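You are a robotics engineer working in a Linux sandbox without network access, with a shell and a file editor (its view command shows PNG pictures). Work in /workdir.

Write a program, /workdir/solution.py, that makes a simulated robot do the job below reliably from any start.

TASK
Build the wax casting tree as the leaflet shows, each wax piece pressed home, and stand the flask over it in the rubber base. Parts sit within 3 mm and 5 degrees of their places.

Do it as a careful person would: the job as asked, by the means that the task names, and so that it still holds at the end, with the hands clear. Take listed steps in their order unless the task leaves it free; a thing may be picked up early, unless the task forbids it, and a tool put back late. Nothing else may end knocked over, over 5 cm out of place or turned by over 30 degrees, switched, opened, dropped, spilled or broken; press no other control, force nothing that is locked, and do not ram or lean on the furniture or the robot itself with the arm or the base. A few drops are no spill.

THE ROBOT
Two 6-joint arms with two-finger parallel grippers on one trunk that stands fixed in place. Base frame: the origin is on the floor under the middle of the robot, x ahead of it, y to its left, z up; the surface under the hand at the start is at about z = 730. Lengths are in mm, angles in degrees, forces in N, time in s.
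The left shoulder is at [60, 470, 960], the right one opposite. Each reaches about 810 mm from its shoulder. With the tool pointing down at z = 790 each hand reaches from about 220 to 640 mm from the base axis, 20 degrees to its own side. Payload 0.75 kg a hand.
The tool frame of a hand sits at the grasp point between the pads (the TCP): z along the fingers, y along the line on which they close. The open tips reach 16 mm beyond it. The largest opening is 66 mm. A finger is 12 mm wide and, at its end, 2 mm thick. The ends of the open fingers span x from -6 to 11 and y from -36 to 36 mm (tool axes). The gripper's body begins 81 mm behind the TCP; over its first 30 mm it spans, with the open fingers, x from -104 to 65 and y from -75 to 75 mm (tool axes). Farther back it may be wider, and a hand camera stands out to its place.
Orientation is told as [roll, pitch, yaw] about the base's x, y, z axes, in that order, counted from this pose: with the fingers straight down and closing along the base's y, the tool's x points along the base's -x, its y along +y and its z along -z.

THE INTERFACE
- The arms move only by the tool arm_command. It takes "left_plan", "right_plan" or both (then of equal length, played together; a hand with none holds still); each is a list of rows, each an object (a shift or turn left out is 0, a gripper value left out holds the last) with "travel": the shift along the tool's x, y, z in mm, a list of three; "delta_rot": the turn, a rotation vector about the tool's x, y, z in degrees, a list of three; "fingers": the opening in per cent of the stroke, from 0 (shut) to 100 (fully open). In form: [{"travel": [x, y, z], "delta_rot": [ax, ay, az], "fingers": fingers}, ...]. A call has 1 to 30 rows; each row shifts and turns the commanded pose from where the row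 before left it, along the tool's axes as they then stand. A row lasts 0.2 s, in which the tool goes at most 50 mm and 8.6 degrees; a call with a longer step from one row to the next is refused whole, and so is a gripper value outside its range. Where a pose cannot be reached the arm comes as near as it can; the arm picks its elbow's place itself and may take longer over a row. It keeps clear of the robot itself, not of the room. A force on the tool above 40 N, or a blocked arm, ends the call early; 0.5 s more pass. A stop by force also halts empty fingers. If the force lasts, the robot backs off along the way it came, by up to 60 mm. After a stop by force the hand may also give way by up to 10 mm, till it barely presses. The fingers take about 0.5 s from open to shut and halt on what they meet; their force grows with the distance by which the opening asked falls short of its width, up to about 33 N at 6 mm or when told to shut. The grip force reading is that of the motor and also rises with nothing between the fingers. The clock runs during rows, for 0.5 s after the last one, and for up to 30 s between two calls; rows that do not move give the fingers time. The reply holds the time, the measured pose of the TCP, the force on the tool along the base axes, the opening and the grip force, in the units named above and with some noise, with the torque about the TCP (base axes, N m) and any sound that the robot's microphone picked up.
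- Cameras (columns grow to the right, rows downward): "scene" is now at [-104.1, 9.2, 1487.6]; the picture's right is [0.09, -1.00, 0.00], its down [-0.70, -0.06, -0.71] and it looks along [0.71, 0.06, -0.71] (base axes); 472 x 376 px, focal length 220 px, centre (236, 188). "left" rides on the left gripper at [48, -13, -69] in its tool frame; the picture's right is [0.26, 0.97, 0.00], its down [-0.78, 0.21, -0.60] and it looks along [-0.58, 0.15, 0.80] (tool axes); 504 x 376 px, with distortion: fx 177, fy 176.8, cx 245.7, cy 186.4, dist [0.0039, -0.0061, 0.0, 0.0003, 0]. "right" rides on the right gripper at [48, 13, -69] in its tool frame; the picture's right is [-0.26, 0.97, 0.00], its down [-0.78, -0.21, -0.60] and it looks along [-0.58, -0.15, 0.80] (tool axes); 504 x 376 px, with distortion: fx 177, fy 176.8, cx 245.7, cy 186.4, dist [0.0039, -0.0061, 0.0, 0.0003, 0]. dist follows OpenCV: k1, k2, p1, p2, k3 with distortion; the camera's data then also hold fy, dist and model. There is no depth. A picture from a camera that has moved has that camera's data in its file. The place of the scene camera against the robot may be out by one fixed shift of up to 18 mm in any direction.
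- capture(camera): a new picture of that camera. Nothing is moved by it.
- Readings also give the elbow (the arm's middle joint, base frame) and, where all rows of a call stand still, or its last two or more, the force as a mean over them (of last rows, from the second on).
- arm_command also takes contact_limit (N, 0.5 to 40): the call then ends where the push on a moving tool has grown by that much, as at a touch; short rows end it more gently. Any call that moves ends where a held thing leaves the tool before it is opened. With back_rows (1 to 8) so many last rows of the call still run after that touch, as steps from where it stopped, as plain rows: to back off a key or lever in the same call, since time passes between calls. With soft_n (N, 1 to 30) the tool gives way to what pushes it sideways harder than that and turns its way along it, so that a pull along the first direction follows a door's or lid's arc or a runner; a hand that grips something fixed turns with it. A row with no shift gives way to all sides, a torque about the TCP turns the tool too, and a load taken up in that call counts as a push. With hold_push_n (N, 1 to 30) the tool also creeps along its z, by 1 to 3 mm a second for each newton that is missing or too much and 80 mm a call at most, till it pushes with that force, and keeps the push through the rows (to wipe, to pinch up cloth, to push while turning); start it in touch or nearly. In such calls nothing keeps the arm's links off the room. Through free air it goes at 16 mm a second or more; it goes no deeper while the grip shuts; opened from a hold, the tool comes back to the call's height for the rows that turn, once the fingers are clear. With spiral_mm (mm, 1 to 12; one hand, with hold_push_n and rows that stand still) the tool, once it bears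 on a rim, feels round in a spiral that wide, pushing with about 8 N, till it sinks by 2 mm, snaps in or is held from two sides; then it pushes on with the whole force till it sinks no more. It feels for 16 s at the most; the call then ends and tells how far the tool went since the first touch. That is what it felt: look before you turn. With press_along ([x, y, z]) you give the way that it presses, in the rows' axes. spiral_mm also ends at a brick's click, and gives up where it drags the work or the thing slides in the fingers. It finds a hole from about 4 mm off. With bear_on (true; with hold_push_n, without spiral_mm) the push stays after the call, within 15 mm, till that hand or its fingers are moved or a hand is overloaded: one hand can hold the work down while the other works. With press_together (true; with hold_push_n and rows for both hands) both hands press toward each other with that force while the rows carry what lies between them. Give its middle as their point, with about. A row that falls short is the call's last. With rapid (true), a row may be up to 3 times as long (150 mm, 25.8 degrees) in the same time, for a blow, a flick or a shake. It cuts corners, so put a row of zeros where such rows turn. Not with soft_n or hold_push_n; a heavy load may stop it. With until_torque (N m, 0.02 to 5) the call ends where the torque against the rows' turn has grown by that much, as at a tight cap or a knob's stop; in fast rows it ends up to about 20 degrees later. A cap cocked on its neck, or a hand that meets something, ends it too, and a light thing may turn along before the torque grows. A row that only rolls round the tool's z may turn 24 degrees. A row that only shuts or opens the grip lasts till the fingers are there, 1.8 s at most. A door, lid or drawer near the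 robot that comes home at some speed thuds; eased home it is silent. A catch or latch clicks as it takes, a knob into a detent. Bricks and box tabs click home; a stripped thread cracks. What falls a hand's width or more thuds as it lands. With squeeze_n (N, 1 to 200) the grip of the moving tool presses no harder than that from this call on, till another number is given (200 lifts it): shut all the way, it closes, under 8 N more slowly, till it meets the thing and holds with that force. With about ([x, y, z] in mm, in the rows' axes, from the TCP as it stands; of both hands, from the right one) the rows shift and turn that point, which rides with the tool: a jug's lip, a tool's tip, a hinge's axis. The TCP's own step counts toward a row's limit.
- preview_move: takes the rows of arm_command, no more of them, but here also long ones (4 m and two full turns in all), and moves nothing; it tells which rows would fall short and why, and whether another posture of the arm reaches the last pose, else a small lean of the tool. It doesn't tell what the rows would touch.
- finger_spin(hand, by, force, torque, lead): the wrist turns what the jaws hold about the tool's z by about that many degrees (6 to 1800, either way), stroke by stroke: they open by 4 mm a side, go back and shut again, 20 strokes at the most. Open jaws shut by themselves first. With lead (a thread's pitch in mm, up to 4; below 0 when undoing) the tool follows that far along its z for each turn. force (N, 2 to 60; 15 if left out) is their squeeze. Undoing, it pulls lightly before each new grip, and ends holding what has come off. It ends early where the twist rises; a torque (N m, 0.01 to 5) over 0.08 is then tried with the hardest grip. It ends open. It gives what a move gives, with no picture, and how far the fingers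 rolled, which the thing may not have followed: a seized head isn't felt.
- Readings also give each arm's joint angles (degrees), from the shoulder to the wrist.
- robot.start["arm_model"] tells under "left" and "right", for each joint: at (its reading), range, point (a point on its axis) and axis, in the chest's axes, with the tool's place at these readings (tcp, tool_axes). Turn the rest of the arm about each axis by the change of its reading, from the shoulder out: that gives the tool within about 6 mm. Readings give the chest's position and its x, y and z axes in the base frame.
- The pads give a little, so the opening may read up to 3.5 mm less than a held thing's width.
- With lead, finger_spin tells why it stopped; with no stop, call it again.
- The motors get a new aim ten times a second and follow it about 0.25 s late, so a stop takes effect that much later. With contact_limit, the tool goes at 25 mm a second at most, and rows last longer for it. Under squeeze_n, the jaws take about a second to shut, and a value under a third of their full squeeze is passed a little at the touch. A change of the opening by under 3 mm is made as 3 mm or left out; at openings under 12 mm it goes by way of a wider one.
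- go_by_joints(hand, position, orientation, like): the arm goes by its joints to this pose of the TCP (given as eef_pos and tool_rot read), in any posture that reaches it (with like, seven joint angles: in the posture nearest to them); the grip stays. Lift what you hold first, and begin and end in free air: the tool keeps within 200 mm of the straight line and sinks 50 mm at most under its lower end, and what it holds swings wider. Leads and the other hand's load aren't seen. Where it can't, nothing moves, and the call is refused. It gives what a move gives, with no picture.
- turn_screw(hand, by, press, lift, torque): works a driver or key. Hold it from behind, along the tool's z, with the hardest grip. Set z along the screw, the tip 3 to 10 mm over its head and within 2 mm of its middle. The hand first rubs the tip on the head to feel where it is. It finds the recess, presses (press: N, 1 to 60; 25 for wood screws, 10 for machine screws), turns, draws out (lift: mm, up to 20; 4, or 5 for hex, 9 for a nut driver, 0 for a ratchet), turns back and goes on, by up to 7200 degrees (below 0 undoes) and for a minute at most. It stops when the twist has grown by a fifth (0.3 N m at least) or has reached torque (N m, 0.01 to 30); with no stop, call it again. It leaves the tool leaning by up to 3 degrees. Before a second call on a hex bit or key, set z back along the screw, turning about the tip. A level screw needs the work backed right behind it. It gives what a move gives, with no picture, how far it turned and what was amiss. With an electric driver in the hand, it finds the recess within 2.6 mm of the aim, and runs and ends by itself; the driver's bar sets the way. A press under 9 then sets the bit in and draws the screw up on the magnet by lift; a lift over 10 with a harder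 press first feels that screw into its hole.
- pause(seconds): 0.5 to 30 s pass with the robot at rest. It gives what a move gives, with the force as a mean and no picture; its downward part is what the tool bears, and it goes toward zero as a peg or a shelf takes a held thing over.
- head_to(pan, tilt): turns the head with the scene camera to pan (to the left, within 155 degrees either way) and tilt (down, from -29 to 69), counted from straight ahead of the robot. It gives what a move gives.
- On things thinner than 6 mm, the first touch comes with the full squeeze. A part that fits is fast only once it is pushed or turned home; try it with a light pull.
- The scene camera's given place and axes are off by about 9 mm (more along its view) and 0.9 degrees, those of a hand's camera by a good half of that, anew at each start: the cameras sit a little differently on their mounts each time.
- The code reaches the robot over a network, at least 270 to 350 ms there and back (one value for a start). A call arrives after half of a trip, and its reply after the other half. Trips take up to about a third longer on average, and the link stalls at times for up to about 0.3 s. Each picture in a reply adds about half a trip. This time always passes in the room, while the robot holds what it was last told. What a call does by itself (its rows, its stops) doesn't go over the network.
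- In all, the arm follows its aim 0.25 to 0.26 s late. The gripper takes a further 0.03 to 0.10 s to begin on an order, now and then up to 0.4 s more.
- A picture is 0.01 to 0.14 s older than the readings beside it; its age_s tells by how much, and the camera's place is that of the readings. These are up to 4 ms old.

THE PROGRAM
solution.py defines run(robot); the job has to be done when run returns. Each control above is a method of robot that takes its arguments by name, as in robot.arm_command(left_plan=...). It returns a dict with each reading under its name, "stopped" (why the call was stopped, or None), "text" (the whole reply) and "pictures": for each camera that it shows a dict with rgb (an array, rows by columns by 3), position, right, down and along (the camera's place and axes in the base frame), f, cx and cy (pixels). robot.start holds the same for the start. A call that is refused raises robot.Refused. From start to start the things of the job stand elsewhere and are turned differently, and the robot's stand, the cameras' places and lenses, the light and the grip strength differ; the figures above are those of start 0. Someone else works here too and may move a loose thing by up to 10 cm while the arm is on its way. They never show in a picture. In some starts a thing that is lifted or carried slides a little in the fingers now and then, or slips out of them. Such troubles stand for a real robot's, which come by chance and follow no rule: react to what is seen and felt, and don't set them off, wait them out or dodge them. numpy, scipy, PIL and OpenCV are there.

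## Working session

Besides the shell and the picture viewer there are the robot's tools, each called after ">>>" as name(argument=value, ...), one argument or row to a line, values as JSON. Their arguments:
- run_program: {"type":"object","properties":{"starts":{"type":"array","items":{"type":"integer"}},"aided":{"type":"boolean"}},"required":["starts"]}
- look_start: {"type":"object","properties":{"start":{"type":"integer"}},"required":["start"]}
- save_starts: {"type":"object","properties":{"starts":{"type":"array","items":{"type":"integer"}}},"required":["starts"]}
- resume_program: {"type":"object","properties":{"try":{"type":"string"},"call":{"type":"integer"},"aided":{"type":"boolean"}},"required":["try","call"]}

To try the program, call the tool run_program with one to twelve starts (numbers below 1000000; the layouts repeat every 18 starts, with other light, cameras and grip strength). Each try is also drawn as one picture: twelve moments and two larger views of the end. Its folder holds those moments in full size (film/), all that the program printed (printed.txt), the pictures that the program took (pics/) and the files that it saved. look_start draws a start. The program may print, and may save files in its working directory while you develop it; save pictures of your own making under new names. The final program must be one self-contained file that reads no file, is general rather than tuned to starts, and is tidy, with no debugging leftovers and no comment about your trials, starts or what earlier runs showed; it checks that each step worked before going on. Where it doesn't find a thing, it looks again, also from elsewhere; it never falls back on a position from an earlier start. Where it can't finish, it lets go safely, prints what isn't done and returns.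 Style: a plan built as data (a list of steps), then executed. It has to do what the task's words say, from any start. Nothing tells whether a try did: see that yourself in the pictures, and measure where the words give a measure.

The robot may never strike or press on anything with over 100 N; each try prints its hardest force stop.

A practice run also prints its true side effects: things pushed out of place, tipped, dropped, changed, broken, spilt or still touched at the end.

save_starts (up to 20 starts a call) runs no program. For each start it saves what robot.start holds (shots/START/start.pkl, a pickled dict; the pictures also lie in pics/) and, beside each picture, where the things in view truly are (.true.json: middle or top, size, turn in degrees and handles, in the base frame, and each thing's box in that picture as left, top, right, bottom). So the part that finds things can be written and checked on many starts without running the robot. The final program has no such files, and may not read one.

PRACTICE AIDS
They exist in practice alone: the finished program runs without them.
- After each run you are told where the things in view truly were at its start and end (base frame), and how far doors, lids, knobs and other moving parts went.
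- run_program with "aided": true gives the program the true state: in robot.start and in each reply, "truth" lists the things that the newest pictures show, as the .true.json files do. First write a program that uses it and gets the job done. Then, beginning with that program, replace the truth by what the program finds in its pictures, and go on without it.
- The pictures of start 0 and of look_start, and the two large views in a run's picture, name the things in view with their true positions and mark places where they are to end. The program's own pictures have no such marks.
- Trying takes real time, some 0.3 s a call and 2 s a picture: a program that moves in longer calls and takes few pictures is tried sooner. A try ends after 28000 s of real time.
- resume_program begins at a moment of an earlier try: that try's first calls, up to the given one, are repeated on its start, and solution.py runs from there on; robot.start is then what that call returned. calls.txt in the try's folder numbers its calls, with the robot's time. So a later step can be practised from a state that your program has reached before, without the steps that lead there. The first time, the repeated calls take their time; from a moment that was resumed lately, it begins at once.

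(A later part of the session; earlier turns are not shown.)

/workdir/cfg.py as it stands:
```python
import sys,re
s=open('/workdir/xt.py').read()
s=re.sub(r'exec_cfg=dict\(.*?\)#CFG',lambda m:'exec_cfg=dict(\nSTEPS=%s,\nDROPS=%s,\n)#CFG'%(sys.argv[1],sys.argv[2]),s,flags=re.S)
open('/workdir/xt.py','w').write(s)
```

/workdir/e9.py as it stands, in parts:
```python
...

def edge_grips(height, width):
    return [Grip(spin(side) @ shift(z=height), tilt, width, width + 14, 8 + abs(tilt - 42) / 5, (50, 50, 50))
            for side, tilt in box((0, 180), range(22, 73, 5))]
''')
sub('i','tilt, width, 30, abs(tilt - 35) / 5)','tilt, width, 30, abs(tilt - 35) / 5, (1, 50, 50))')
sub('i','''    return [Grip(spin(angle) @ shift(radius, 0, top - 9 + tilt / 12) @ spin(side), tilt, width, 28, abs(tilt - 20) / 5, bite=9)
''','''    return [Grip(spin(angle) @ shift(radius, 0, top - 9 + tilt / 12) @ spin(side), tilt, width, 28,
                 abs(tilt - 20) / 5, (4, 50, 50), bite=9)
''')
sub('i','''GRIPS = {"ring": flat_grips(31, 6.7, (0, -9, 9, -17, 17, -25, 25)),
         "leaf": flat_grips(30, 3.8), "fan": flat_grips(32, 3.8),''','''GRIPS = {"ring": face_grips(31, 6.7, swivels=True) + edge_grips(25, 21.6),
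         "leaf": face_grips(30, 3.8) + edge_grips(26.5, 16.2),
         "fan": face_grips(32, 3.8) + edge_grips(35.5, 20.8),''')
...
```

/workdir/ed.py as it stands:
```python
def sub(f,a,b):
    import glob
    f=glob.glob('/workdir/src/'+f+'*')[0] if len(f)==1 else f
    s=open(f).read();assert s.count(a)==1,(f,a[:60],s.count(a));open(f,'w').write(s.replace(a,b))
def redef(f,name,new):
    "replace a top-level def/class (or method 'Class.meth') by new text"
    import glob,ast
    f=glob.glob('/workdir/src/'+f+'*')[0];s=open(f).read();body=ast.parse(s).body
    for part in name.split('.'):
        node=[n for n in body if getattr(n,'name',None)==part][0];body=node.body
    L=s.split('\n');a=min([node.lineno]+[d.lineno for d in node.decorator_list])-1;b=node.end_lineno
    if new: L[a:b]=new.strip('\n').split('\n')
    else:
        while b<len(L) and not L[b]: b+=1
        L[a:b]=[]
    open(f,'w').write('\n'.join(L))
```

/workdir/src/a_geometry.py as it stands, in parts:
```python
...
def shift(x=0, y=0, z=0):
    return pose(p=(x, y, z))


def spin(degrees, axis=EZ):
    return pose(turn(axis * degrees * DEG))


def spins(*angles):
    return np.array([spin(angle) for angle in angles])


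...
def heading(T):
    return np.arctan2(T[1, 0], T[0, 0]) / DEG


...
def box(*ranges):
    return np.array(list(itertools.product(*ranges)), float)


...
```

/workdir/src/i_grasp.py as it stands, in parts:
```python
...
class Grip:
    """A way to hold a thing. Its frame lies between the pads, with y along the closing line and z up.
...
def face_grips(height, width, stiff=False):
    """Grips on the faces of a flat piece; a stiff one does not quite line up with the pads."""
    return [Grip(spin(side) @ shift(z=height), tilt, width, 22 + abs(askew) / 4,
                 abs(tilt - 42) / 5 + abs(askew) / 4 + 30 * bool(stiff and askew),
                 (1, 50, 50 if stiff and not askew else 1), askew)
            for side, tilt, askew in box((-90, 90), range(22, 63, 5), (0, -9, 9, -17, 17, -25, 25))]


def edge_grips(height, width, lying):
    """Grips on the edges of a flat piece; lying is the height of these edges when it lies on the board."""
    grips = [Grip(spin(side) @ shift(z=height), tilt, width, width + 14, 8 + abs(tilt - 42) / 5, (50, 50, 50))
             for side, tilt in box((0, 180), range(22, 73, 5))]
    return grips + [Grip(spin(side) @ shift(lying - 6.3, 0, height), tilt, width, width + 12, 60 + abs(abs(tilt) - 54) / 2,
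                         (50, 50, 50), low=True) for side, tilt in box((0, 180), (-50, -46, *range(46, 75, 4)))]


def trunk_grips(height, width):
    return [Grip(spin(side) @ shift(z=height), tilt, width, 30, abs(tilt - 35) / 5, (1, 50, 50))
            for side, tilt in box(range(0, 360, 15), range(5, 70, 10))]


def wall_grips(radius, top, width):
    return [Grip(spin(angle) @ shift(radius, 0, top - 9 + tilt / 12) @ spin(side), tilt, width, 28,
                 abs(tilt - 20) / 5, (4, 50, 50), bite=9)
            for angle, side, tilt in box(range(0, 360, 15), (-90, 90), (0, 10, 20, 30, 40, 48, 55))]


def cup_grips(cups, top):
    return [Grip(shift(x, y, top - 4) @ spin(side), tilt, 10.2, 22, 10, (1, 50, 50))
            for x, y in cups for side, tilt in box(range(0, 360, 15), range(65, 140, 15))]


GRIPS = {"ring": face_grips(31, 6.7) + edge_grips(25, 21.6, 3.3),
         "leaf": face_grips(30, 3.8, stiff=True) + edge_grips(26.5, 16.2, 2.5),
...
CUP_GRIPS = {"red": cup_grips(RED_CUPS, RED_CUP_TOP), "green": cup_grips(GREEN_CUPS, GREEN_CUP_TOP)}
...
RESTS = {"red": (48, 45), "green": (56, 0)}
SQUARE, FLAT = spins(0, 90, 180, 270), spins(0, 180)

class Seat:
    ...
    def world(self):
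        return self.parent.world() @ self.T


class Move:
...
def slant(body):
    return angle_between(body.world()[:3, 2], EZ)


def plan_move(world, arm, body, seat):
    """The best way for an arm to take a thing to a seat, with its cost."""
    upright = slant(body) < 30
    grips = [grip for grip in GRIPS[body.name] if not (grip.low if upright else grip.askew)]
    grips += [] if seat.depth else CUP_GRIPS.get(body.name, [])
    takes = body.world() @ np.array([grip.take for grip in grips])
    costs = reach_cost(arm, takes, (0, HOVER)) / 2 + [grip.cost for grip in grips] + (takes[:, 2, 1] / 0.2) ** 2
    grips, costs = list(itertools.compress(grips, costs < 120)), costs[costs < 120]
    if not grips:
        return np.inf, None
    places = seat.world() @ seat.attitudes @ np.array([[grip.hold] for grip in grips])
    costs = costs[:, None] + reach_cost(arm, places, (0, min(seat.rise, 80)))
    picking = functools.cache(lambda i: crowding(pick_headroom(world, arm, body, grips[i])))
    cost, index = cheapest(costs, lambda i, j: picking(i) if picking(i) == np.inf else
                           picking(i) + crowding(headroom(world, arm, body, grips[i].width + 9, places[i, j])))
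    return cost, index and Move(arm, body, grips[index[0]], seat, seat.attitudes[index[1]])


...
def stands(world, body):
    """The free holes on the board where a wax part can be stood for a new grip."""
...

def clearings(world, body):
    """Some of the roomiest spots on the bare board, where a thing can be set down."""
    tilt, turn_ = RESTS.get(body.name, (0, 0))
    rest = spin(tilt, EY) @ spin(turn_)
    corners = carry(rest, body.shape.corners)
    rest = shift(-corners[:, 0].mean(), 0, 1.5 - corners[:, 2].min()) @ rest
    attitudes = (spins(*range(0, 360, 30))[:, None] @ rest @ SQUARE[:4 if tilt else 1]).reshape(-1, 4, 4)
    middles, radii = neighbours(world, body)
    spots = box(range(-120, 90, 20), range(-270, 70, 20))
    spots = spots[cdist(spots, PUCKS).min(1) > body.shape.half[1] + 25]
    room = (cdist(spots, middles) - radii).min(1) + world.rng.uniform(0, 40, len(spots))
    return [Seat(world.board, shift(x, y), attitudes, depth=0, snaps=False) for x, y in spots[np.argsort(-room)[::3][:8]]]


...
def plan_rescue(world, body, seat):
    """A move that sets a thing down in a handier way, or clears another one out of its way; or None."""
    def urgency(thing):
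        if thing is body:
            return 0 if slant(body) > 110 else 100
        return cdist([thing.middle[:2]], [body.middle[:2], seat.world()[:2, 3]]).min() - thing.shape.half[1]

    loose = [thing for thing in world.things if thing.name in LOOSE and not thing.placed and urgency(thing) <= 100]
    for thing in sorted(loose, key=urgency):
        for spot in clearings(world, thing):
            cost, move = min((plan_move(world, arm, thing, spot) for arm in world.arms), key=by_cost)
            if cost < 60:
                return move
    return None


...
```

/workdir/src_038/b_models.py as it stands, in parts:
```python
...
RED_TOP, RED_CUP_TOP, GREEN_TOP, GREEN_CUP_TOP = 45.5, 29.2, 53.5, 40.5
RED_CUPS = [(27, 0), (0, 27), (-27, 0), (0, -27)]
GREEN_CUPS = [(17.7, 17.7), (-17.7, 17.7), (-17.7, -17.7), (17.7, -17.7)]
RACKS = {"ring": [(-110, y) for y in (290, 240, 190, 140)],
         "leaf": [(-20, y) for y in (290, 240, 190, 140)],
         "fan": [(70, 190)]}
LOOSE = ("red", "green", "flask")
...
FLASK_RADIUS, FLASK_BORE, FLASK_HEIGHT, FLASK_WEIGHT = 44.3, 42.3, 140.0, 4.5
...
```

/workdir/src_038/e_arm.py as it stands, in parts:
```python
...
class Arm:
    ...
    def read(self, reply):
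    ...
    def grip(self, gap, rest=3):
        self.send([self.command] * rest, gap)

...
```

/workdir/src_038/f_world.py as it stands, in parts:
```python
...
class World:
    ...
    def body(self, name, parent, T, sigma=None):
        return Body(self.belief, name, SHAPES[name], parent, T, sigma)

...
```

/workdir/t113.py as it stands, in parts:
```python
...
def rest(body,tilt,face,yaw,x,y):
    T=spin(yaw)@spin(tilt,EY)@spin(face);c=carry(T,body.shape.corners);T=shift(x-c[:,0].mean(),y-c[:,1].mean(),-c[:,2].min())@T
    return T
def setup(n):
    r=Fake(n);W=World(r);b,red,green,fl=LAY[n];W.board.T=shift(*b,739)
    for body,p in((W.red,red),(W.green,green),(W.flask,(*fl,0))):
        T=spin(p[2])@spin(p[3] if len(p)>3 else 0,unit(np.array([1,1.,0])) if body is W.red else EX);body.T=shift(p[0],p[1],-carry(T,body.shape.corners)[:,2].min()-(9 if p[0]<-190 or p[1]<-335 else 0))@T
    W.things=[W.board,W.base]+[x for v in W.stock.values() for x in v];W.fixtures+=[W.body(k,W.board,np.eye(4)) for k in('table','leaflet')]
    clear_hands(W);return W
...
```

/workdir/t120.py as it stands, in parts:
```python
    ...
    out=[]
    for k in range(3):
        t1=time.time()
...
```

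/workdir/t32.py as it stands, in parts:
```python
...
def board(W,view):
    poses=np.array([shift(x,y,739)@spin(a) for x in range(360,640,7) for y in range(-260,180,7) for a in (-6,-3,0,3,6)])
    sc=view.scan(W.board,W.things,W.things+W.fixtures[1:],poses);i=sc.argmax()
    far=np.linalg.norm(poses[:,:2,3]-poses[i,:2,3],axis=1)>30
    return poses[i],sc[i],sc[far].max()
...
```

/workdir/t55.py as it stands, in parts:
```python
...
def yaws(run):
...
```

```bash
cd /workdir && export OMP_NUM_THREADS=1 OPENBLAS_NUM_THREADS=1 && cat > e19.py <<'EOF'
from ed import *
redef('i','edge_grips','''
def edge_grips(height, width):
    return [Grip(spin(side) @ shift(z=height), tilt, width, width + 14, 8 + abs(tilt - 42) / 5, (50, 50, 50))
            for side, tilt in box((0, 180), range(22, 73, 5))]


def low_grips(name, tilts):
    """Grips on the edges of a flat piece that lies on the board."""
    height, width, lying = EDGES[name]
    return [Grip(spin(side) @ shift(lying - 5 - abs(90 - tilt) / 20, 0, height), tilt, width, width + 12,
                 abs(tilt - np.median(tilts)) / 3, (50, 50, 50), low=True) for side, tilt in box((0, 180), tilts)]
''')
s=open('src/i_grasp.py').read();a=s.index('GRIPS = {"ring"');b=s.index('SQUARE, FLAT')
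s=s[:a]+'''# Where a flat piece is widest, how wide it is there, and how high its edges lie when it is on its side.
EDGES = {"ring": (25, 21.6, 3.3), "leaf": (26.5, 16.2, 2.5), "fan": (35.5, 20.8, 2.3)}
GRIPS = {"ring": face_grips(31, 6.7), "leaf": face_grips(30, 3.8, stiff=True), "fan": face_grips(32, 3.8, stiff=True),
         "red": trunk_grips(39, 12.2), "green": trunk_grips(47, 11),
         "flask": wall_grips(FLASK_RADIUS - 1, FLASK_HEIGHT, 2.8)}
GRIPS |= {name: GRIPS[name] + edge_grips(*EDGES[name][:2]) + low_grips(name, range(46, 65, 4)) for name in RACKS}
# These grips only serve to set a thing down in a handier way.
ROUGH_GRIPS = {"red": cup_grips(RED_CUPS, RED_CUP_TOP), "green": cup_grips(GREEN_CUPS, GREEN_CUP_TOP), "flask": [],
               **{name: low_grips(name, range(66, 115, 8)) for name in RACKS}}
# How a thing is set down on the bare board: how far it leans, and how it is turned about its own axis.
RESTS = {"red": (48, 45), "green": (56, 0), "flask": (0, 0), **{name: (90, 0) for name in RACKS}}
'''+s[b:]
open('src/i_grasp.py','w').write(s)
sub('i','''    grips = [grip for grip in GRIPS[body.name] if not (grip.low if upright else grip.askew)]
    grips += [] if seat.depth else CUP_GRIPS.get(body.name, [])
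''','''    grips = [grip for grip in GRIPS[body.name] + ROUGH_GRIPS[body.name] * (not seat.depth)
             if (upright or not grip.askew) and not (grip.low and (upright or seat.snaps))]
''')
sub('i',"costs < 120)), costs[costs < 120]","costs < 100)), costs[costs < 100]")
sub('i','''    """Some of the roomiest spots on the bare board, where a thing can be set down."""
    tilt, turn_ = RESTS.get(body.name, (0, 0))''','''    """Some of the roomiest spots on the bare board, where a thing can be set down with its top towards the robot."""
    tilt, turn_ = RESTS[body.name]''')
sub('i',"attitudes = (spins(*range(0, 360, 30))[:, None] @ rest @ SQUARE[:4 if tilt else 1]).reshape(-1, 4, 4)","attitudes = (spins(165, 195, 225)[:, None] @ rest @ SQUARE).reshape(-1, 4, 4)")
sub('i','''            return 0 if slant(body) > 110 else 100
''','''            return 0 if slant(body) > 70 else 100
''')
sub('i','''    loose = [thing for thing in world.things if thing.name in LOOSE and not thing.placed and urgency(thing) <= 100]
    for thing in sorted(loose, key=urgency):''','''    loose = [thing for thing in world.things if thing is body or thing.name in LOOSE and not thing.placed]
    for thing in sorted((thing for thing in loose if urgency(thing) <= 100), key=urgency):''')
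EOF
python3 e19.py; sed -i 's/for k in range(3):/for k in range(5):/' t120.py; (timeout 550 python3 t120.py 1 25 > o1.txt 2>&1 &); timeout 550 python3 t120.py 2 25 > o2.txt 2>&1; sleep 15; cat o1.txt o2.txt | cut -c1-250
```

```text
9 leaf [ 97. -45.] FAIL(1s)
5 ring [ -7. -90.] FAIL(2s)
15 leaf [-64. 200.] l:leaf [-110.  140.] y90 t54 EDGE room 5.5/8.0(2s) | r:leaf t42 room 8.0/8.0(0s)
3 leaf [-115.   53.] l:leaf [-20. 140.] y-20 t54 EDGE room 6.5/8.0(2s) | l:leaf t42 room 8.0/7.7(0s)
9 ring [105. 265.] FAIL(0s)
5 leaf [-78. -39.] r:leaf [-120. -170.] y0 t106 EDGE room 5.8/2.3(1s) | r:leaf [-120. -170.] y0 t90 EDGE room 5.2/2.6(3s) | r:leaf [-120. -170.] y0 t90 EDGE room 5.2/2.6(4s) | r:leaf [-120. -170.] y0 t90 EDGE room 5.2/2.6(4s) | r:leaf [-120. -190.] y
8 leaf [-13.  75.] FAIL(1s)
8 leaf [68. 94.] l:leaf [-100.  -30.] y0 t74 EDGE room 4.7/2.5(3s) | r:leaf [-120.  -90.] y0 t90 EDGE room 7.6/2.6(4s) | r:leaf [-120. -170.] y0 t90 EDGE room 7.6/2.6(3s) | r:leaf [-120. -170.] y0 t90 EDGE room 5.2/2.6(2s) | r:leaf [-120.  -90.] y0 t
17 fan [-100.  -69.] r:fan [-105. -135.] y0 t50 EDGE room 6.9/8.0(2s) | l:fan t37 room 8.0/6.8(0s)
12 fan [78. 79.] l:fan [ 70. 190.] y0 t54 EDGE room 6.6/8.0(2s) | l:fan t37 room 8.0/6.8(0s)
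16 ring [ 18. 174.] FAIL(0s)
17 ring [101. -43.] FAIL(0s)
6 fan [ 25. 249.] FAIL(1s)
8 fan [-68. 163.] l:fan [ 70. 190.] y20 t58 EDGE room 4.4/8.0(4s) | l:fan t37 room 8.0/6.7(0s)
10 leaf [-148.   -0.] r:leaf [-100. -190.] y0 t90 EDGE room 6.1/2.6(3s) | r:leaf [-120. -170.] y0 t90 EDGE room 7.6/2.6(1s) | r:leaf [-100. -170.] y0 t90 EDGE room 5.1/2.6(1s) | r:leaf [-100. -170.] y0 t82 EDGE room 3.2/2.5(1s) | r:leaf [-120. -170.]
11 ring [ 14. 208.] FAIL(1s)
17 leaf [-83. -72.] r:leaf [-120. -190.] y0 t90 EDGE room 6.1/2.6(2s) | r:leaf [-120. -170.] y0 t90 EDGE room 7.6/2.6(1s) | r:leaf [-120. -190.] y0 t90 EDGE room 5.2/2.6(1s) | r:leaf [-120. -170.] y0 t90 EDGE room 7.6/2.6(1s) | r:leaf [-120. -170.] y
16 fan [-55.  70.] l:fan [-20. 140.] y0 t58 EDGE room 6.4/8.0(2s) | l:fan t42 room 8.0/5.5(0s)
3 ring [-97.   8.] r:ring [-110.  140.] y90 t54 EDGE room 5.7/8.0(0s) | l:ring t42 room 8.0/8.0(0s)
13 ring [-130.   86.] l:ring [-105. -135.] y90 t62 EDGE room 5.4/8.0(1s) | l:ring t32 room 7.7/8.0(0s)
5 ring [ 50. 100.] l:ring [-105. -135.] y90 t62 EDGE room 3.7/5.4(1s) | l:ring t42 room 8.0/8.0(0s)
1 fan [30. 98.] l:fan [ 70. 190.] y90 t58 EDGE room 6.2/8.0(3s) | l:fan t37 room 8.0/6.8(0s)
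3 leaf [ 95. -24.] FAIL(1s)
12 fan [-56. 144.] FAIL(6s)
6 leaf [-19. -94.] r:leaf [-105. -135.] y-45 t46 EDGE room 6.8/8.0(1s) | l:leaf t42 EDGE room 8.0/4.6(0s)
15 ring [-72. 209.] l:ring [-110.  140.] y0 t50 EDGE room 3.4/3.8(1s) | r:ring t27 room 8.0/8.0(0s)
6 leaf [-79. 150.] FAIL(5s)
5 ring [ 15. 268.] FAIL(3s)
7 leaf [-101.   31.] l:leaf [-110.  140.] y0 t54 EDGE room 6.4/8.0(1s) | l:leaf t57 room 8.0/6.3(0s)
12 fan [-123.  -23.] r:fan [-100.  -90.] y0 t90 EDGE room 6.3/2.8(5s) | r:fan [-120.  -70.] y0 t90 EDGE room 7.8/2.8(4s) | r:fan [-120.  -90.] y0 t90 EDGE room 7.8/2.8(5s) | r:fan [-120. -190.] y0 t90 EDGE room 7.8/2.8(4s) | r:fan [-120.  -90.] y0 t9
9 fan [66. 89.] FAIL(4s)
11 leaf [103. 125.] FAIL(1s)
14 leaf [-99. -35.] r:leaf [-120. -190.] y0 t90 EDGE room 6.1/2.6(4s) | r:leaf [-120. -190.] y0 t90 EDGE room 7.6/2.6(2s) | r:leaf [-100. -170.] y0 t90 EDGE room 7.6/2.6(2s) | r:leaf [-120. -190.] y0 t90 EDGE room 2.9/2.6(2s) | r:leaf [-120. -190.] y
14 leaf [-121.  -92.] r:leaf [-110.  140.] y90 t54 EDGE room 6.4/8.0(2s) | l:leaf t42 room 8.0/7.7(0s)
7 ring [-33.  86.] FAIL(0s)
11 leaf [10. 92.] FAIL(1s)
10 ring [ 29. 111.] r:green [-120. -190.] y0 t35 room 8.0/8.0(0s) | FAIL(0s)
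14 ring [-73. -96.] r:ring [-110.  140.] y90 t58 EDGE room 5.5/4.3(1s) | l:ring t37 room 8.0/8.0(0s)
9 ring [-67. -81.] r:ring [-110.  140.] y90 t58 EDGE room 5.6/8.0(0s) | l:ring t47 room 8.0/8.0(0s)
17 leaf [-14. -97.] r:leaf [-120. -190.] y0 t90 EDGE room 6.1/2.6(1s) | r:leaf [-120. -170.] y0 t90 EDGE room 7.6/2.6(1s) | r:leaf [-120. -190.] y0 t90 EDGE room 5.2/2.6(2s) | r:leaf [-120. -170.] y0 t90 EDGE room 7.6/2.6(2s) | r:leaf [-120. -170.] y
17 ring [-76. 246.] l:ring [-105. -135.] y90 t62 EDGE room 5.5/8.0(1s) | l:ring t42 room 8.0/8.0(0s)
5 ring [-133.  -30.] r:green [-100. -190.] y0 t35 room 8.0/8.0(3s) | FAIL(3s)
1 fan [-128.   -3.] r:fan [ -60. -270.] y0 t90 EDGE room 6.3/2.8(5s) | r:fan [ -80. -270.] y0 t90 EDGE room 7.8/2.8(5s) | r:fan [-120. -190.] y0 t90 EDGE room 6.0/2.8(3s) | r:fan [-120. -190.] y0 t90 EDGE room 7.8/2.8(5s) | r:fan [-120. -190.] y0 t90
0 leaf [-75. -60.] r:leaf [-120. -270.] y0 t98 EDGE room 5.9/2.4(1s) | r:leaf [-120. -270.] y0 t90 EDGE room 6.4/2.6(2s) | r:leaf [-120. -270.] y0 t90 EDGE room 6.4/2.6(2s) | r:leaf [-120. -270.] y0 t90 EDGE room 6.4/2.6(2s) | r:leaf [-120. -270.] y0
0 fan [102. 259.] FAIL(8s)
8 leaf [-56. 165.] l:leaf [-20. 140.] y20 t62 EDGE room 2.5/8.0(3s) | l:leaf t42 room 8.0/7.6(0s)
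13 leaf [  3. 138.] r:flask [ -40. -270.] y0 t20 room 8.0/8.0(3s) | FAIL(3s)
6 fan [-87. -42.] l:fan [-20. 290.] y45 t54 EDGE room 6.7/8.0(2s) | l:fan t42 EDGE room 8.0/6.8(0s)
7 leaf [100. 170.] FAIL(1s)
7 fan [-73. 147.] FAIL(2s)
```

```bash
cd /workdir && export OMP_NUM_THREADS=1 OPENBLAS_NUM_THREADS=1 && sed -i 's/1.5 - corners\[:, 2\].min()/3 - corners[:, 2].min()/' src/i_grasp.py && cat > t121.py <<'EOF'
from t40 import *
exec(open('t113.py').read().split("rng=np")[0].split("from t40 import *")[1])
for n in map(int,sys.argv[1:]):
    W=setup(n);b=W.stock['leaf'][-1];W.things=[t for t in W.things if t not in(W.red,W.green,W.flask)]
    for x,y in((-120,-190),(-120,-70),(0,-170),(-60,-270)):
        o=''
        for yaw in range(0,360,15):
            b.T=rest(b,90,0,yaw,x,y);c=min(plan_move(W,W.right,b,s)[0] for s in stands(W,b) if s.T[1,3]<0 and heading(s.T)==0 or s.T[1,3]==-135)
            o+='%3.0f '%min(c,99)
        print('%2d'%n,'%5d%5d'%(x,y),o,flush=True)
print(' '*13,*['%3d'%a for a in range(0,360,15)])
EOF
(timeout 550 python3 t121.py 0 1 > o1.txt 2>&1 &); timeout 550 python3 t121.py 4 6 > o2.txt 2>&1; sleep 5; cat o1.txt o2.txt | cut -c1-250
```

```text
 0  -120 -190   3   5   7   8   8   7   5   2   2   3  99  99  99  99  99  99  99   3   2   2   2   2   2   2 
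 0  -120  -70  99  99  99  99  99  99  99  99  99  99  99  99  99  99  99   8  99   5   2   2   2   2   7  99 
 0     0 -170  99  99  99  99  99  99  99  99  14   5   2   2   2   3   8  99   5   2   2   2   3   7  99  99 
 0   -60 -270   3   5   6   6   5   3   2   2   2   2   2   2   2   4  99  99   3   2   2   2   2   2   2   2 
 1  -120 -190   3   3   3   3   3   3   3  11  99  99  99  99  99  99  99  99  99  12   3   3   3   3   3   3 
 4  -120 -190   3   3   3   3   3   3   3   3   3   3   3   3   6  99   9   3   3   3   3   3   3   3   3   3 
 4  -120  -70   3   3   3   3   3   3   3   3   3   3   3   3   3   5  99   7   4   3   3   3   3   3   3   3 
 4     0 -170  99  99  11   9   7   4   3   3   3   3   3   4   7  99   6   3   3   3   3   3   3   5   7  99 
 4   -60 -270   3   3   3   3   3   3   3   3   3   3   3   5  99   7   4   3   3   3   3   3   3   3   3   3 
 6  -120 -190  10  99  99  99  99  10   6   3   1   1   1   1   1   4  99  99   4   1   1   1   1   1   3   6 
 6  -120  -70  99  99  99  99  99  99  99  99  99  99   4   1   1   1   4  99   6   2   1   1   3  10  99  99 
 6     0 -170  99  99  99  99  99  99  99  99  99  99   3   1   1   3  99   4   1   1   2   8  99  99  99  99 
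 6   -60 -270  99  99  99  99  99   9   5   2   1   1   1   1   3  10  99   5   2   1   1   1   1   4   7  12 
                0  15  30  45  60  75  90 105 120 135 150 165 180 195 210 225 240 255 270 285 300 315 330 345
```

```bash
cd /workdir && export OMP_NUM_THREADS=1 OPENBLAS_NUM_THREADS=1 && cat > e20.py <<'EOF'
from ed import *
sub('i','''def clearings(world, body):
    """Some of the roomiest spots on the bare board, where a thing can be set down with its top towards the robot."""''','''def clearings(world, body, yaws=range(0, 360, 30)):
    """Some of the roomiest spots on the bare board, where a thing can be set down with its top towards the yaws."""''')
sub('i',"spins(165, 195, 225)","spins(*yaws)")
sub('i',"for spot in clearings(world, thing):","for spot in clearings(world, thing, HANDY_YAWS):")
sub('i',"SQUARE, FLAT =","HANDY_YAWS = (265, 285, 305)\nSQUARE, FLAT =")
EOF
python3 e20.py; (timeout 550 python3 t120.py 1 25 > o1.txt 2>&1 &); timeout 550 python3 t113.py 2 40 > o2.txt 2>&1; sleep 100; cat o1.txt | cut -c1-210; grep "|" o2.txt
```

```text
9 leaf [ 97. -45.] FAIL(1s)
5 ring [ -7. -90.] r:ring [-120. -190.] y0 t74 EDGE room 5.3/3.3(1s) | r:ring [-105. -135.] y90 t58 EDGE room 3.5/4.1(1s) | l:ring t42 room 8.0/8.0(0s)
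15 leaf [-64. 200.] l:leaf [-110.  140.] y90 t54 EDGE room 5.5/8.0(2s) | r:leaf t42 room 8.0/8.0(0s)
3 leaf [-115.   53.] l:leaf [-20. 140.] y-20 t54 EDGE room 6.5/8.0(2s) | l:leaf t42 room 8.0/7.7(0s)
9 ring [105. 265.] FAIL(0s)
5 leaf [-78. -39.] l:leaf [-120. -170.] y0 t114 EDGE room 5.8/3.8(1s) | r:leaf [-105. -135.] y-20 t50 EDGE room 7.2/7.7(1s) | l:leaf t42 room 8.0/7.7(0s)
8 leaf [-13.  75.] FAIL(1s)
8 leaf [68. 94.] FAIL(3s)
17 fan [-100.  -69.] r:fan [-105. -135.] y0 t50 EDGE room 6.9/8.0(2s) | l:fan t37 room 8.0/6.8(0s)
12 fan [78. 79.] l:fan [ 70. 190.] y0 t54 EDGE room 6.6/8.0(3s) | l:fan t37 room 8.0/6.8(0s)
16 ring [ 18. 174.] FAIL(0s)
17 ring [101. -43.] FAIL(0s)
6 fan [ 25. 249.] FAIL(1s)
8 fan [-68. 163.] l:fan [ 70. 190.] y20 t58 EDGE room 4.4/8.0(3s) | l:fan t37 room 8.0/6.7(0s)
10 leaf [-148.   -0.] r:leaf [-100. -190.] y0 t90 EDGE room 6.1/4.1(2s) | r:leaf [-120. -170.] y0 t90 EDGE room 6.1/4.1(1s) | r:leaf [-100. -170.] y0 t90 EDGE room 8.0/4.1(1s) | r:leaf [-100. -170.] y0 t90 EDGE
11 ring [ 14. 208.] FAIL(1s)
17 leaf [-83. -72.] r:leaf [-120. -190.] y0 t90 EDGE room 6.1/4.1(2s) | r:leaf [-120. -170.] y0 t90 EDGE room 8.0/4.1(1s) | r:leaf [-120. -190.] y0 t90 EDGE room 8.0/4.1(2s) | r:leaf [-120. -170.] y0 t90 EDGE r
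16 fan [-55.  70.] l:fan [-20. 140.] y0 t58 EDGE room 6.4/8.0(3s) | l:fan t42 room 8.0/5.5(0s)
3 ring [-97.   8.] r:ring [-110.  140.] y90 t54 EDGE room 5.7/8.0(0s) | l:ring t42 room 8.0/8.0(0s)
13 ring [-130.   86.] l:ring [-105. -135.] y90 t62 EDGE room 5.4/8.0(1s) | l:ring t32 room 7.7/8.0(0s)
5 ring [ 50. 100.] l:ring [-105. -135.] y90 t62 EDGE room 3.7/5.4(1s) | l:ring t42 room 8.0/8.0(0s)
1 fan [30. 98.] l:fan [ 70. 190.] y90 t58 EDGE room 6.2/8.0(3s) | l:fan t37 room 8.0/6.8(0s)
3 leaf [ 95. -24.] FAIL(1s)
12 fan [-56. 144.] FAIL(6s)
6 leaf [-19. -94.] r:leaf [-105. -135.] y-45 t46 EDGE room 6.8/8.0(1s) | l:leaf t42 EDGE room 8.0/4.6(0s)
15 red inv [ -11. -282.] r:red bare[ -40. -250.] t80(0s) | r:red t35(0s)
4 green inv [ 89. -91.] r:green bare[ -20. -270.] t95(0s) | r:green t35(0s)
7 red inv [-165. -274.] r:red bare[  80. -130.] t80(0s) | r:red bare[   0. -130.] t65(0s) | r:red t55(0s)
14 green inv [-159.   18.] l:green bare[-120. -190.] t110(0s) | r:green t35(0s)
14 red inv [-158. -231.] r:red bare[ -40. -170.] t95(0s) | r:red t45(0s)
15 green inv [ 11. -82.] r:green bare[  80. -270.] t110(0s) | r:green t35(0s)
10 red inv [-110. -190.] r:red bare[ -40. -150.] t110(0s) | r:red t45(0s)
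12 red inv [-155.   68.] l:red bare[ 40. -90.] t95(2s) | r:red puck t55(2s) | r:red t35(0s)
16 red inv [100. 114.] r:red bare[  80. -150.] t95(0s) | r:red t35(0s)
14 red inv [-176. -220.] r:red bare[ -40. -170.] t95(0s) | r:red t45(0s)
16 green inv [-139. -216.] r:green bare[  80. -150.] t95(0s) | r:green t45(0s)
10 red inv [-137. -171.] r:red bare[ -40. -150.] t95(1s) | r:red t45(0s)
17 green inv [-151. -240.] r:green bare[-120. -190.] t95(0s) | r:green t55(0s)
15 green inv [ 127. -161.] r:green bare[  80. -270.] t125(0s) | r:green t35(0s)
9 green inv [-168.  -81.] r:green bare[-120.  -70.] t110(0s) | r:green t45(0s)
1 red inv [ -79. -106.] r:red bare[-100.  -70.] t95(0s) | r:red t35(0s)
```

```bash
cd /workdir && sed -i 's/world.rng.uniform(0, 40, len(spots))/world.rng.uniform(0, 70, len(spots))/' src/i_grasp.py && python3 cfg.py "{57:[0,1,2,3,4,10],62:[0,1,2,3,5,6,10],66:[0,1,2,3,5,7,9,10],64:[0,1,2,3,4,10]}" "{57:[('ring',3,.5)],62:[('leaf',2,.5)],66:[('fan',1,.4),('flask',1,.05)],64:[('ring',1,.3),('ring',4,.6)]}"; ./mk.sh xt.py
```

```text
2375 solution.py
```

>>> run_program(
  starts=[57,62,64,66],
  aided=true,
)

```text
start 57: the program ran to its end; ended at 1022 s after 310 calls; force stops 0; side effects: none; picture: runs/040_start57/film.png
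truly, at the start (base frame, mm): steel casting flask middle [494.0, -247.0, 809.0], turned -80.0 degrees; red wax tier middle [350.0, -194.0, 762.0], turned -6.0 degrees; green wax tier middle [340.0, -436.0, 748.0], turned 102.0 degrees; beeswax ring middle [310.0, 210.0, 762.0], turned -90.0 degrees; beeswax ring middle [310.0, 160.0, 762.0], turned -90.0 degrees; beeswax ring middle [310.0, 110.0, 762.0], turned -90.0 degrees; beeswax ring middle [310.0, 60.0, 762.0], turned -90.0 degrees; beeswax leaf middle [400.0, 210.0, 765.0], turned -90.0 degrees; beeswax leaf middle [400.0, 160.0, 765.0], turned -90.0 degrees; beeswax leaf middle [400.0, 110.0, 765.0], turned -90.0 degrees; beeswax leaf middle [400.0, 60.0, 765.0], turned -90.0 degrees; beeswax fan middle [490.0, 110.0, 764.0], turned -90.0 degrees; casting kit board middle [400.0, -80.0, 741.0], turned -90.0 degrees; rubber sprue base middle [420.0, -80.0, 750.0], turned -90.0 degrees; striped cloth middle [415.0, 413.0, 757.0], its own corners [[514.0, 461.0, 748.0], [546.0, 416.0, 744.0], [325.0, 295.0, 730.0], [319.0, 464.0, 730.0]], 29% lying open; casting tree leaflet middle [674.0, 12.0, 863.0], turned -91.0 degrees
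truly, at the end (base frame, mm): steel casting flask middle [494.0, -247.0, 809.0], turned -80.0 degrees; red wax tier middle [419.0, -80.0, 774.0], turned -180.0 degrees; green wax tier middle [340.0, -436.0, 748.0], turned 102.0 degrees; beeswax ring middle [419.0, -107.0, 790.0], turned -88.0 degrees; beeswax ring middle [334.0, 58.0, 746.0], turned -128.0 degrees; beeswax ring middle [392.0, -80.0, 790.0], turned -89.0 degrees; beeswax leaf middle [400.0, 110.0, 765.0], turned -90.0 degrees; beeswax leaf middle [400.0, 60.0, 765.0], turned -90.0 degrees; beeswax fan middle [490.0, 110.0, 764.0], turned -90.0 degrees; striped cloth middle [415.0, 413.0, 757.0], its own corners [[514.0, 461.0, 748.0], [546.0, 416.0, 744.0], [325.0, 295.0, 730.0], [319.0, 464.0, 730.0]], 29% lying open; cloth box middle [350.0, 765.0, 755.0], turned -90.0 degrees; cedar lid middle [597.0, 765.0, 748.0], turned -90.0 degrees
Done: find the board.
Done: find the tiers and the flask.
  ! call 66 None ['heard: snap']
Done: press the red tier into the base.
Done: bring the cups within reach.
  ! call 99 None ['heard: snap']
  ! call 129 None ['heard: snap']
Setback: the ring is not where it was.
  ! call 186 None ['heard: snap']
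Setback: the ring cannot be taken to its place.
Setback: the ring cannot be taken to its place.
Setback: the ring cannot be taken to its place.
Setback: the ring cannot be taken to its place.
Setback: the ring cannot be taken to its place.
Setback: the ring cannot be taken to its place.
Setback: the ring cannot be taken to its place.
Setback: the ring cannot be taken to its place.
Setback: the ring cannot be taken to its place.
Setback: the ring cannot be taken to its place.
Setback: the ring cannot be taken to its place.
Setback: the ring cannot be taken to its place.
Setback: the ring cannot be taken to its place.
Setback: the ring cannot be taken to its place.
Setback: the ring cannot be taken to its place.
Setback: the ring cannot be taken to its place.
Giving up: too many setbacks. Not done: press the rings into the red cups; take the hands clear.

start 62: the program ran to its end; ended at 677 s after 265 calls; force stops 0; side effects: none; picture: runs/040_start62/film.png
truly, at the start (base frame, mm): steel casting flask middle [479.0, -251.0, 809.0], turned -164.0 degrees; red wax tier middle [314.0, -204.0, 762.0], turned -125.0 degrees; green wax tier middle [297.0, -40.0, 766.0], turned 145.0 degrees; beeswax ring middle [360.0, 260.0, 762.0], turned -90.0 degrees; beeswax ring middle [360.0, 210.0, 762.0], turned -90.0 degrees; beeswax ring middle [360.0, 160.0, 762.0], turned -90.0 degrees; beeswax ring middle [360.0, 110.0, 762.0], turned -90.0 degrees; beeswax leaf middle [450.0, 260.0, 765.0], turned -90.0 degrees; beeswax leaf middle [450.0, 210.0, 765.0], turned -90.0 degrees; beeswax leaf middle [450.0, 160.0, 765.0], turned -90.0 degrees; beeswax leaf middle [450.0, 110.0, 765.0], turned -90.0 degrees; beeswax fan middle [540.0, 160.0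, 764.0], turned -90.0 degrees; rubber sprue base middle [470.0, -30.0, 750.0], turned -90.0 degrees; casting kit board middle [450.0, -30.0, 741.0], turned -90.0 degrees; striped cloth middle [465.0, 463.0, 757.0], its own corners [[564.0, 511.0, 748.0], [596.0, 466.0, 744.0], [375.0, 345.0, 730.0], [369.0, 514.0, 730.0]], 29% lying open; casting tree leaflet middle [728.0, 11.0, 863.0], turned -89.0 degrees
truly, at the end (base frame, mm): steel casting flask middle [479.0, -251.0, 809.0], turned -164.0 degrees; red wax tier middle [469.0, -29.0, 774.0], turned -179.0 degrees; green wax tier middle [469.0, -29.0, 814.0], turned 1.0 degrees; beeswax leaf middle [452.0, -47.0, 840.0], turned -90.0 degrees; beeswax leaf middle [451.0, -12.0, 840.0], turned -90.0 degrees; beeswax leaf middle [487.0, -47.0, 840.0], turned -90.0 degrees; beeswax leaf middle [486.0, -11.0, 840.0], turned -90.0 degrees; striped cloth middle [465.0, 463.0, 757.0], its own corners [[564.0, 511.0, 748.0], [596.0, 466.0, 744.0], [375.0, 345.0, 730.0], [369.0, 514.0, 730.0]], 29% lying open; cloth box middle [400.0, 815.0, 755.0], turned -90.0 degrees
Done: find the board.
Done: find the tiers and the flask.
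Setback: the red is not where it was.
  ! call 74 None ['heard: snap']
Done: press the red tier into the base.
Done: bring the cups within reach.
  ! call 108 None ['heard: snap']
Done: press the green tier into the red one.
  ! call 138 None ['heard: snap']
Setback: the leaf is not where it was.
  ! call 195 None ['heard: snap']
  ! call 227 None ['heard: snap']
  ! call 259 None ['heard: snap']
Done: press the leaves into the green cups.
Done: take the hands clear.

start 64: the program ran to its end; ended at 2223 s after 702 calls; force stops 0; side effects: none; picture: runs/040_start64/film.png
truly, at the start (base frame, mm): steel casting flask middle [500.0, -265.0, 809.0], turned 118.0 degrees; red wax tier middle [268.0, -130.0, 750.0], turned 38.0 degrees; green wax tier middle [361.0, 34.0, 766.0], turned 130.0 degrees; beeswax ring middle [360.0, 310.0, 762.0], turned -90.0 degrees; beeswax ring middle [360.0, 260.0, 762.0], turned -90.0 degrees; beeswax ring middle [360.0, 210.0, 762.0], turned -90.0 degrees; beeswax ring middle [360.0, 160.0, 762.0], turned -90.0 degrees; beeswax leaf middle [450.0, 310.0, 765.0], turned -90.0 degrees; beeswax leaf middle [450.0, 260.0, 765.0], turned -90.0 degrees; beeswax leaf middle [450.0, 210.0, 765.0], turned -90.0 degrees; beeswax leaf middle [450.0, 160.0, 765.0], turned -90.0 degrees; beeswax fan middle [540.0, 210.0, 764.0], turned -90.0 degrees; rubber sprue base middle [470.0, 20.0, 750.0], turned -90.0 degrees; casting kit board middle [450.0, 20.0, 741.0], turned -90.0 degrees; striped cloth middle [465.0, 513.0, 757.0], its own corners [[564.0, 561.0, 748.0], [596.0, 516.0, 744.0], [375.0, 395.0, 730.0], [369.0, 564.0, 730.0]], 29% lying open; casting tree leaflet middle [728.0, 109.0, 863.0], turned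 -90.0 degrees
truly, at the end (base frame, mm): steel casting flask middle [500.0, -265.0, 809.0], turned 118.0 degrees; red wax tier middle [469.0, 20.0, 774.0], turned -91.0 degrees; green wax tier middle [351.0, -160.0, 757.0], turned -4.0 degrees; beeswax ring middle [442.0, 20.0, 790.0], turned 85.0 degrees; beeswax ring middle [496.0, 20.0, 790.0], turned -90.0 degrees; beeswax ring middle [383.0, 127.0, 743.0], turned -129.0 degrees; beeswax leaf middle [450.0, 260.0, 765.0], turned -90.0 degrees; beeswax leaf middle [450.0, 210.0, 765.0], turned -90.0 degrees; beeswax leaf middle [450.0, 160.0, 765.0], turned -90.0 degrees; beeswax fan middle [540.0, 210.0, 764.0], turned -90.0 degrees; striped cloth middle [465.0, 513.0, 757.0], its own corners [[564.0, 561.0, 748.0], [596.0, 516.0, 744.0], [375.0, 395.0, 730.0], [369.0, 564.0, 730.0]], 29% lying open
Done: find the board.
Done: find the tiers and the flask.
  ! call 69 None ['heard: snap']
Done: press the red tier into the base.
Done: bring the cups within reach.
Setback: the ring is not where it was.
  ! call 141 None ['heard: snap']
  ! call 177 None ['heard: snap']
  ! call 194 None ['heard: thud']
Setback: the ring is not where it was.
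  ! call 402 None ['heard: snap']
Setback: the ring cannot be taken to its place.
Setback: the ring cannot be taken to its place.
Setback: the ring cannot be taken to its place.
Setback: the ring cannot be taken to its place.
Setback: the ring cannot be taken to its place.
Setback: the ring cannot be taken to its place.
Setback: the ring cannot be taken to its place.
Setback: the ring cannot be taken to its place.
Setback: the ring cannot be taken to its place.
Setback: the ring cannot be taken to its place.
Setback: the ring cannot be taken to its place.
Setback: the ring cannot be taken to its place.
Giving up: too many setbacks. Not done: press the rings into the red cups; take the hands clear.

start 66: the program ran to its end; ended at 542 s after 229 calls; force stops 0; side effects: none; picture: runs/040_start66/film.png
truly, at the start (base frame, mm): steel casting flask middle [464.0, -207.0, 809.0], turned 14.0 degrees; red wax tier middle [333.0, -1.0, 762.0], turned -168.0 degrees; green wax tier middle [451.0, -351.0, 766.0], turned -56.0 degrees; beeswax ring middle [360.0, 260.0, 762.0], turned -90.0 degrees; beeswax ring middle [360.0, 210.0, 762.0], turned -90.0 degrees; beeswax ring middle [360.0, 160.0, 762.0], turned -90.0 degrees; beeswax ring middle [360.0, 110.0, 762.0], turned -90.0 degrees; beeswax leaf middle [450.0, 260.0, 765.0], turned -90.0 degrees; beeswax leaf middle [450.0, 210.0, 765.0], turned -90.0 degrees; beeswax leaf middle [450.0, 160.0, 765.0], turned -90.0 degrees; beeswax leaf middle [450.0, 110.0, 765.0], turned -90.0 degrees; beeswax fan middle [540.0, 160.0, 764.0], turned -90.0 degrees; casting kit board middle [450.0, -30.0, 741.0], turned -90.0 degrees; rubber sprue base middle [470.0, -30.0, 750.0], turned -90.0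 degrees; striped cloth middle [465.0, 463.0, 757.0], its own corners [[564.0, 511.0, 748.0], [596.0, 466.0, 744.0], [375.0, 345.0, 730.0], [369.0, 514.0, 730.0]], 29% lying open
truly, at the end (base frame, mm): steel casting flask middle [470.0, -30.0, 817.0], turned 29.0 degrees; red wax tier middle [470.0, -30.0, 774.0], turned 178.0 degrees; green wax tier middle [470.0, -30.0, 814.0], turned -92.0 degrees; striped cloth middle [465.0, 463.0, 757.0], its own corners [[564.0, 511.0, 748.0], [596.0, 466.0, 744.0], [375.0, 345.0, 730.0], [369.0, 514.0, 730.0]], 29% lying open; cloth box middle [400.0, 815.0, 755.0], turned -90.0 degrees
Done: find the board.
Done: find the tiers and the flask.
  ! call 59 None ['heard: snap']
Done: press the red tier into the base.
Done: bring the cups within reach.
  ! call 99 None ['heard: snap']
Done: press the green tier into the red one.
Setback: the fan is not where it was.
  ! call 155 None ['heard: snap']
Done: press the fan into the top.
Setback: the flask is not where it was.
Done: stand the flask in the base.
Done: take the hands clear.
```

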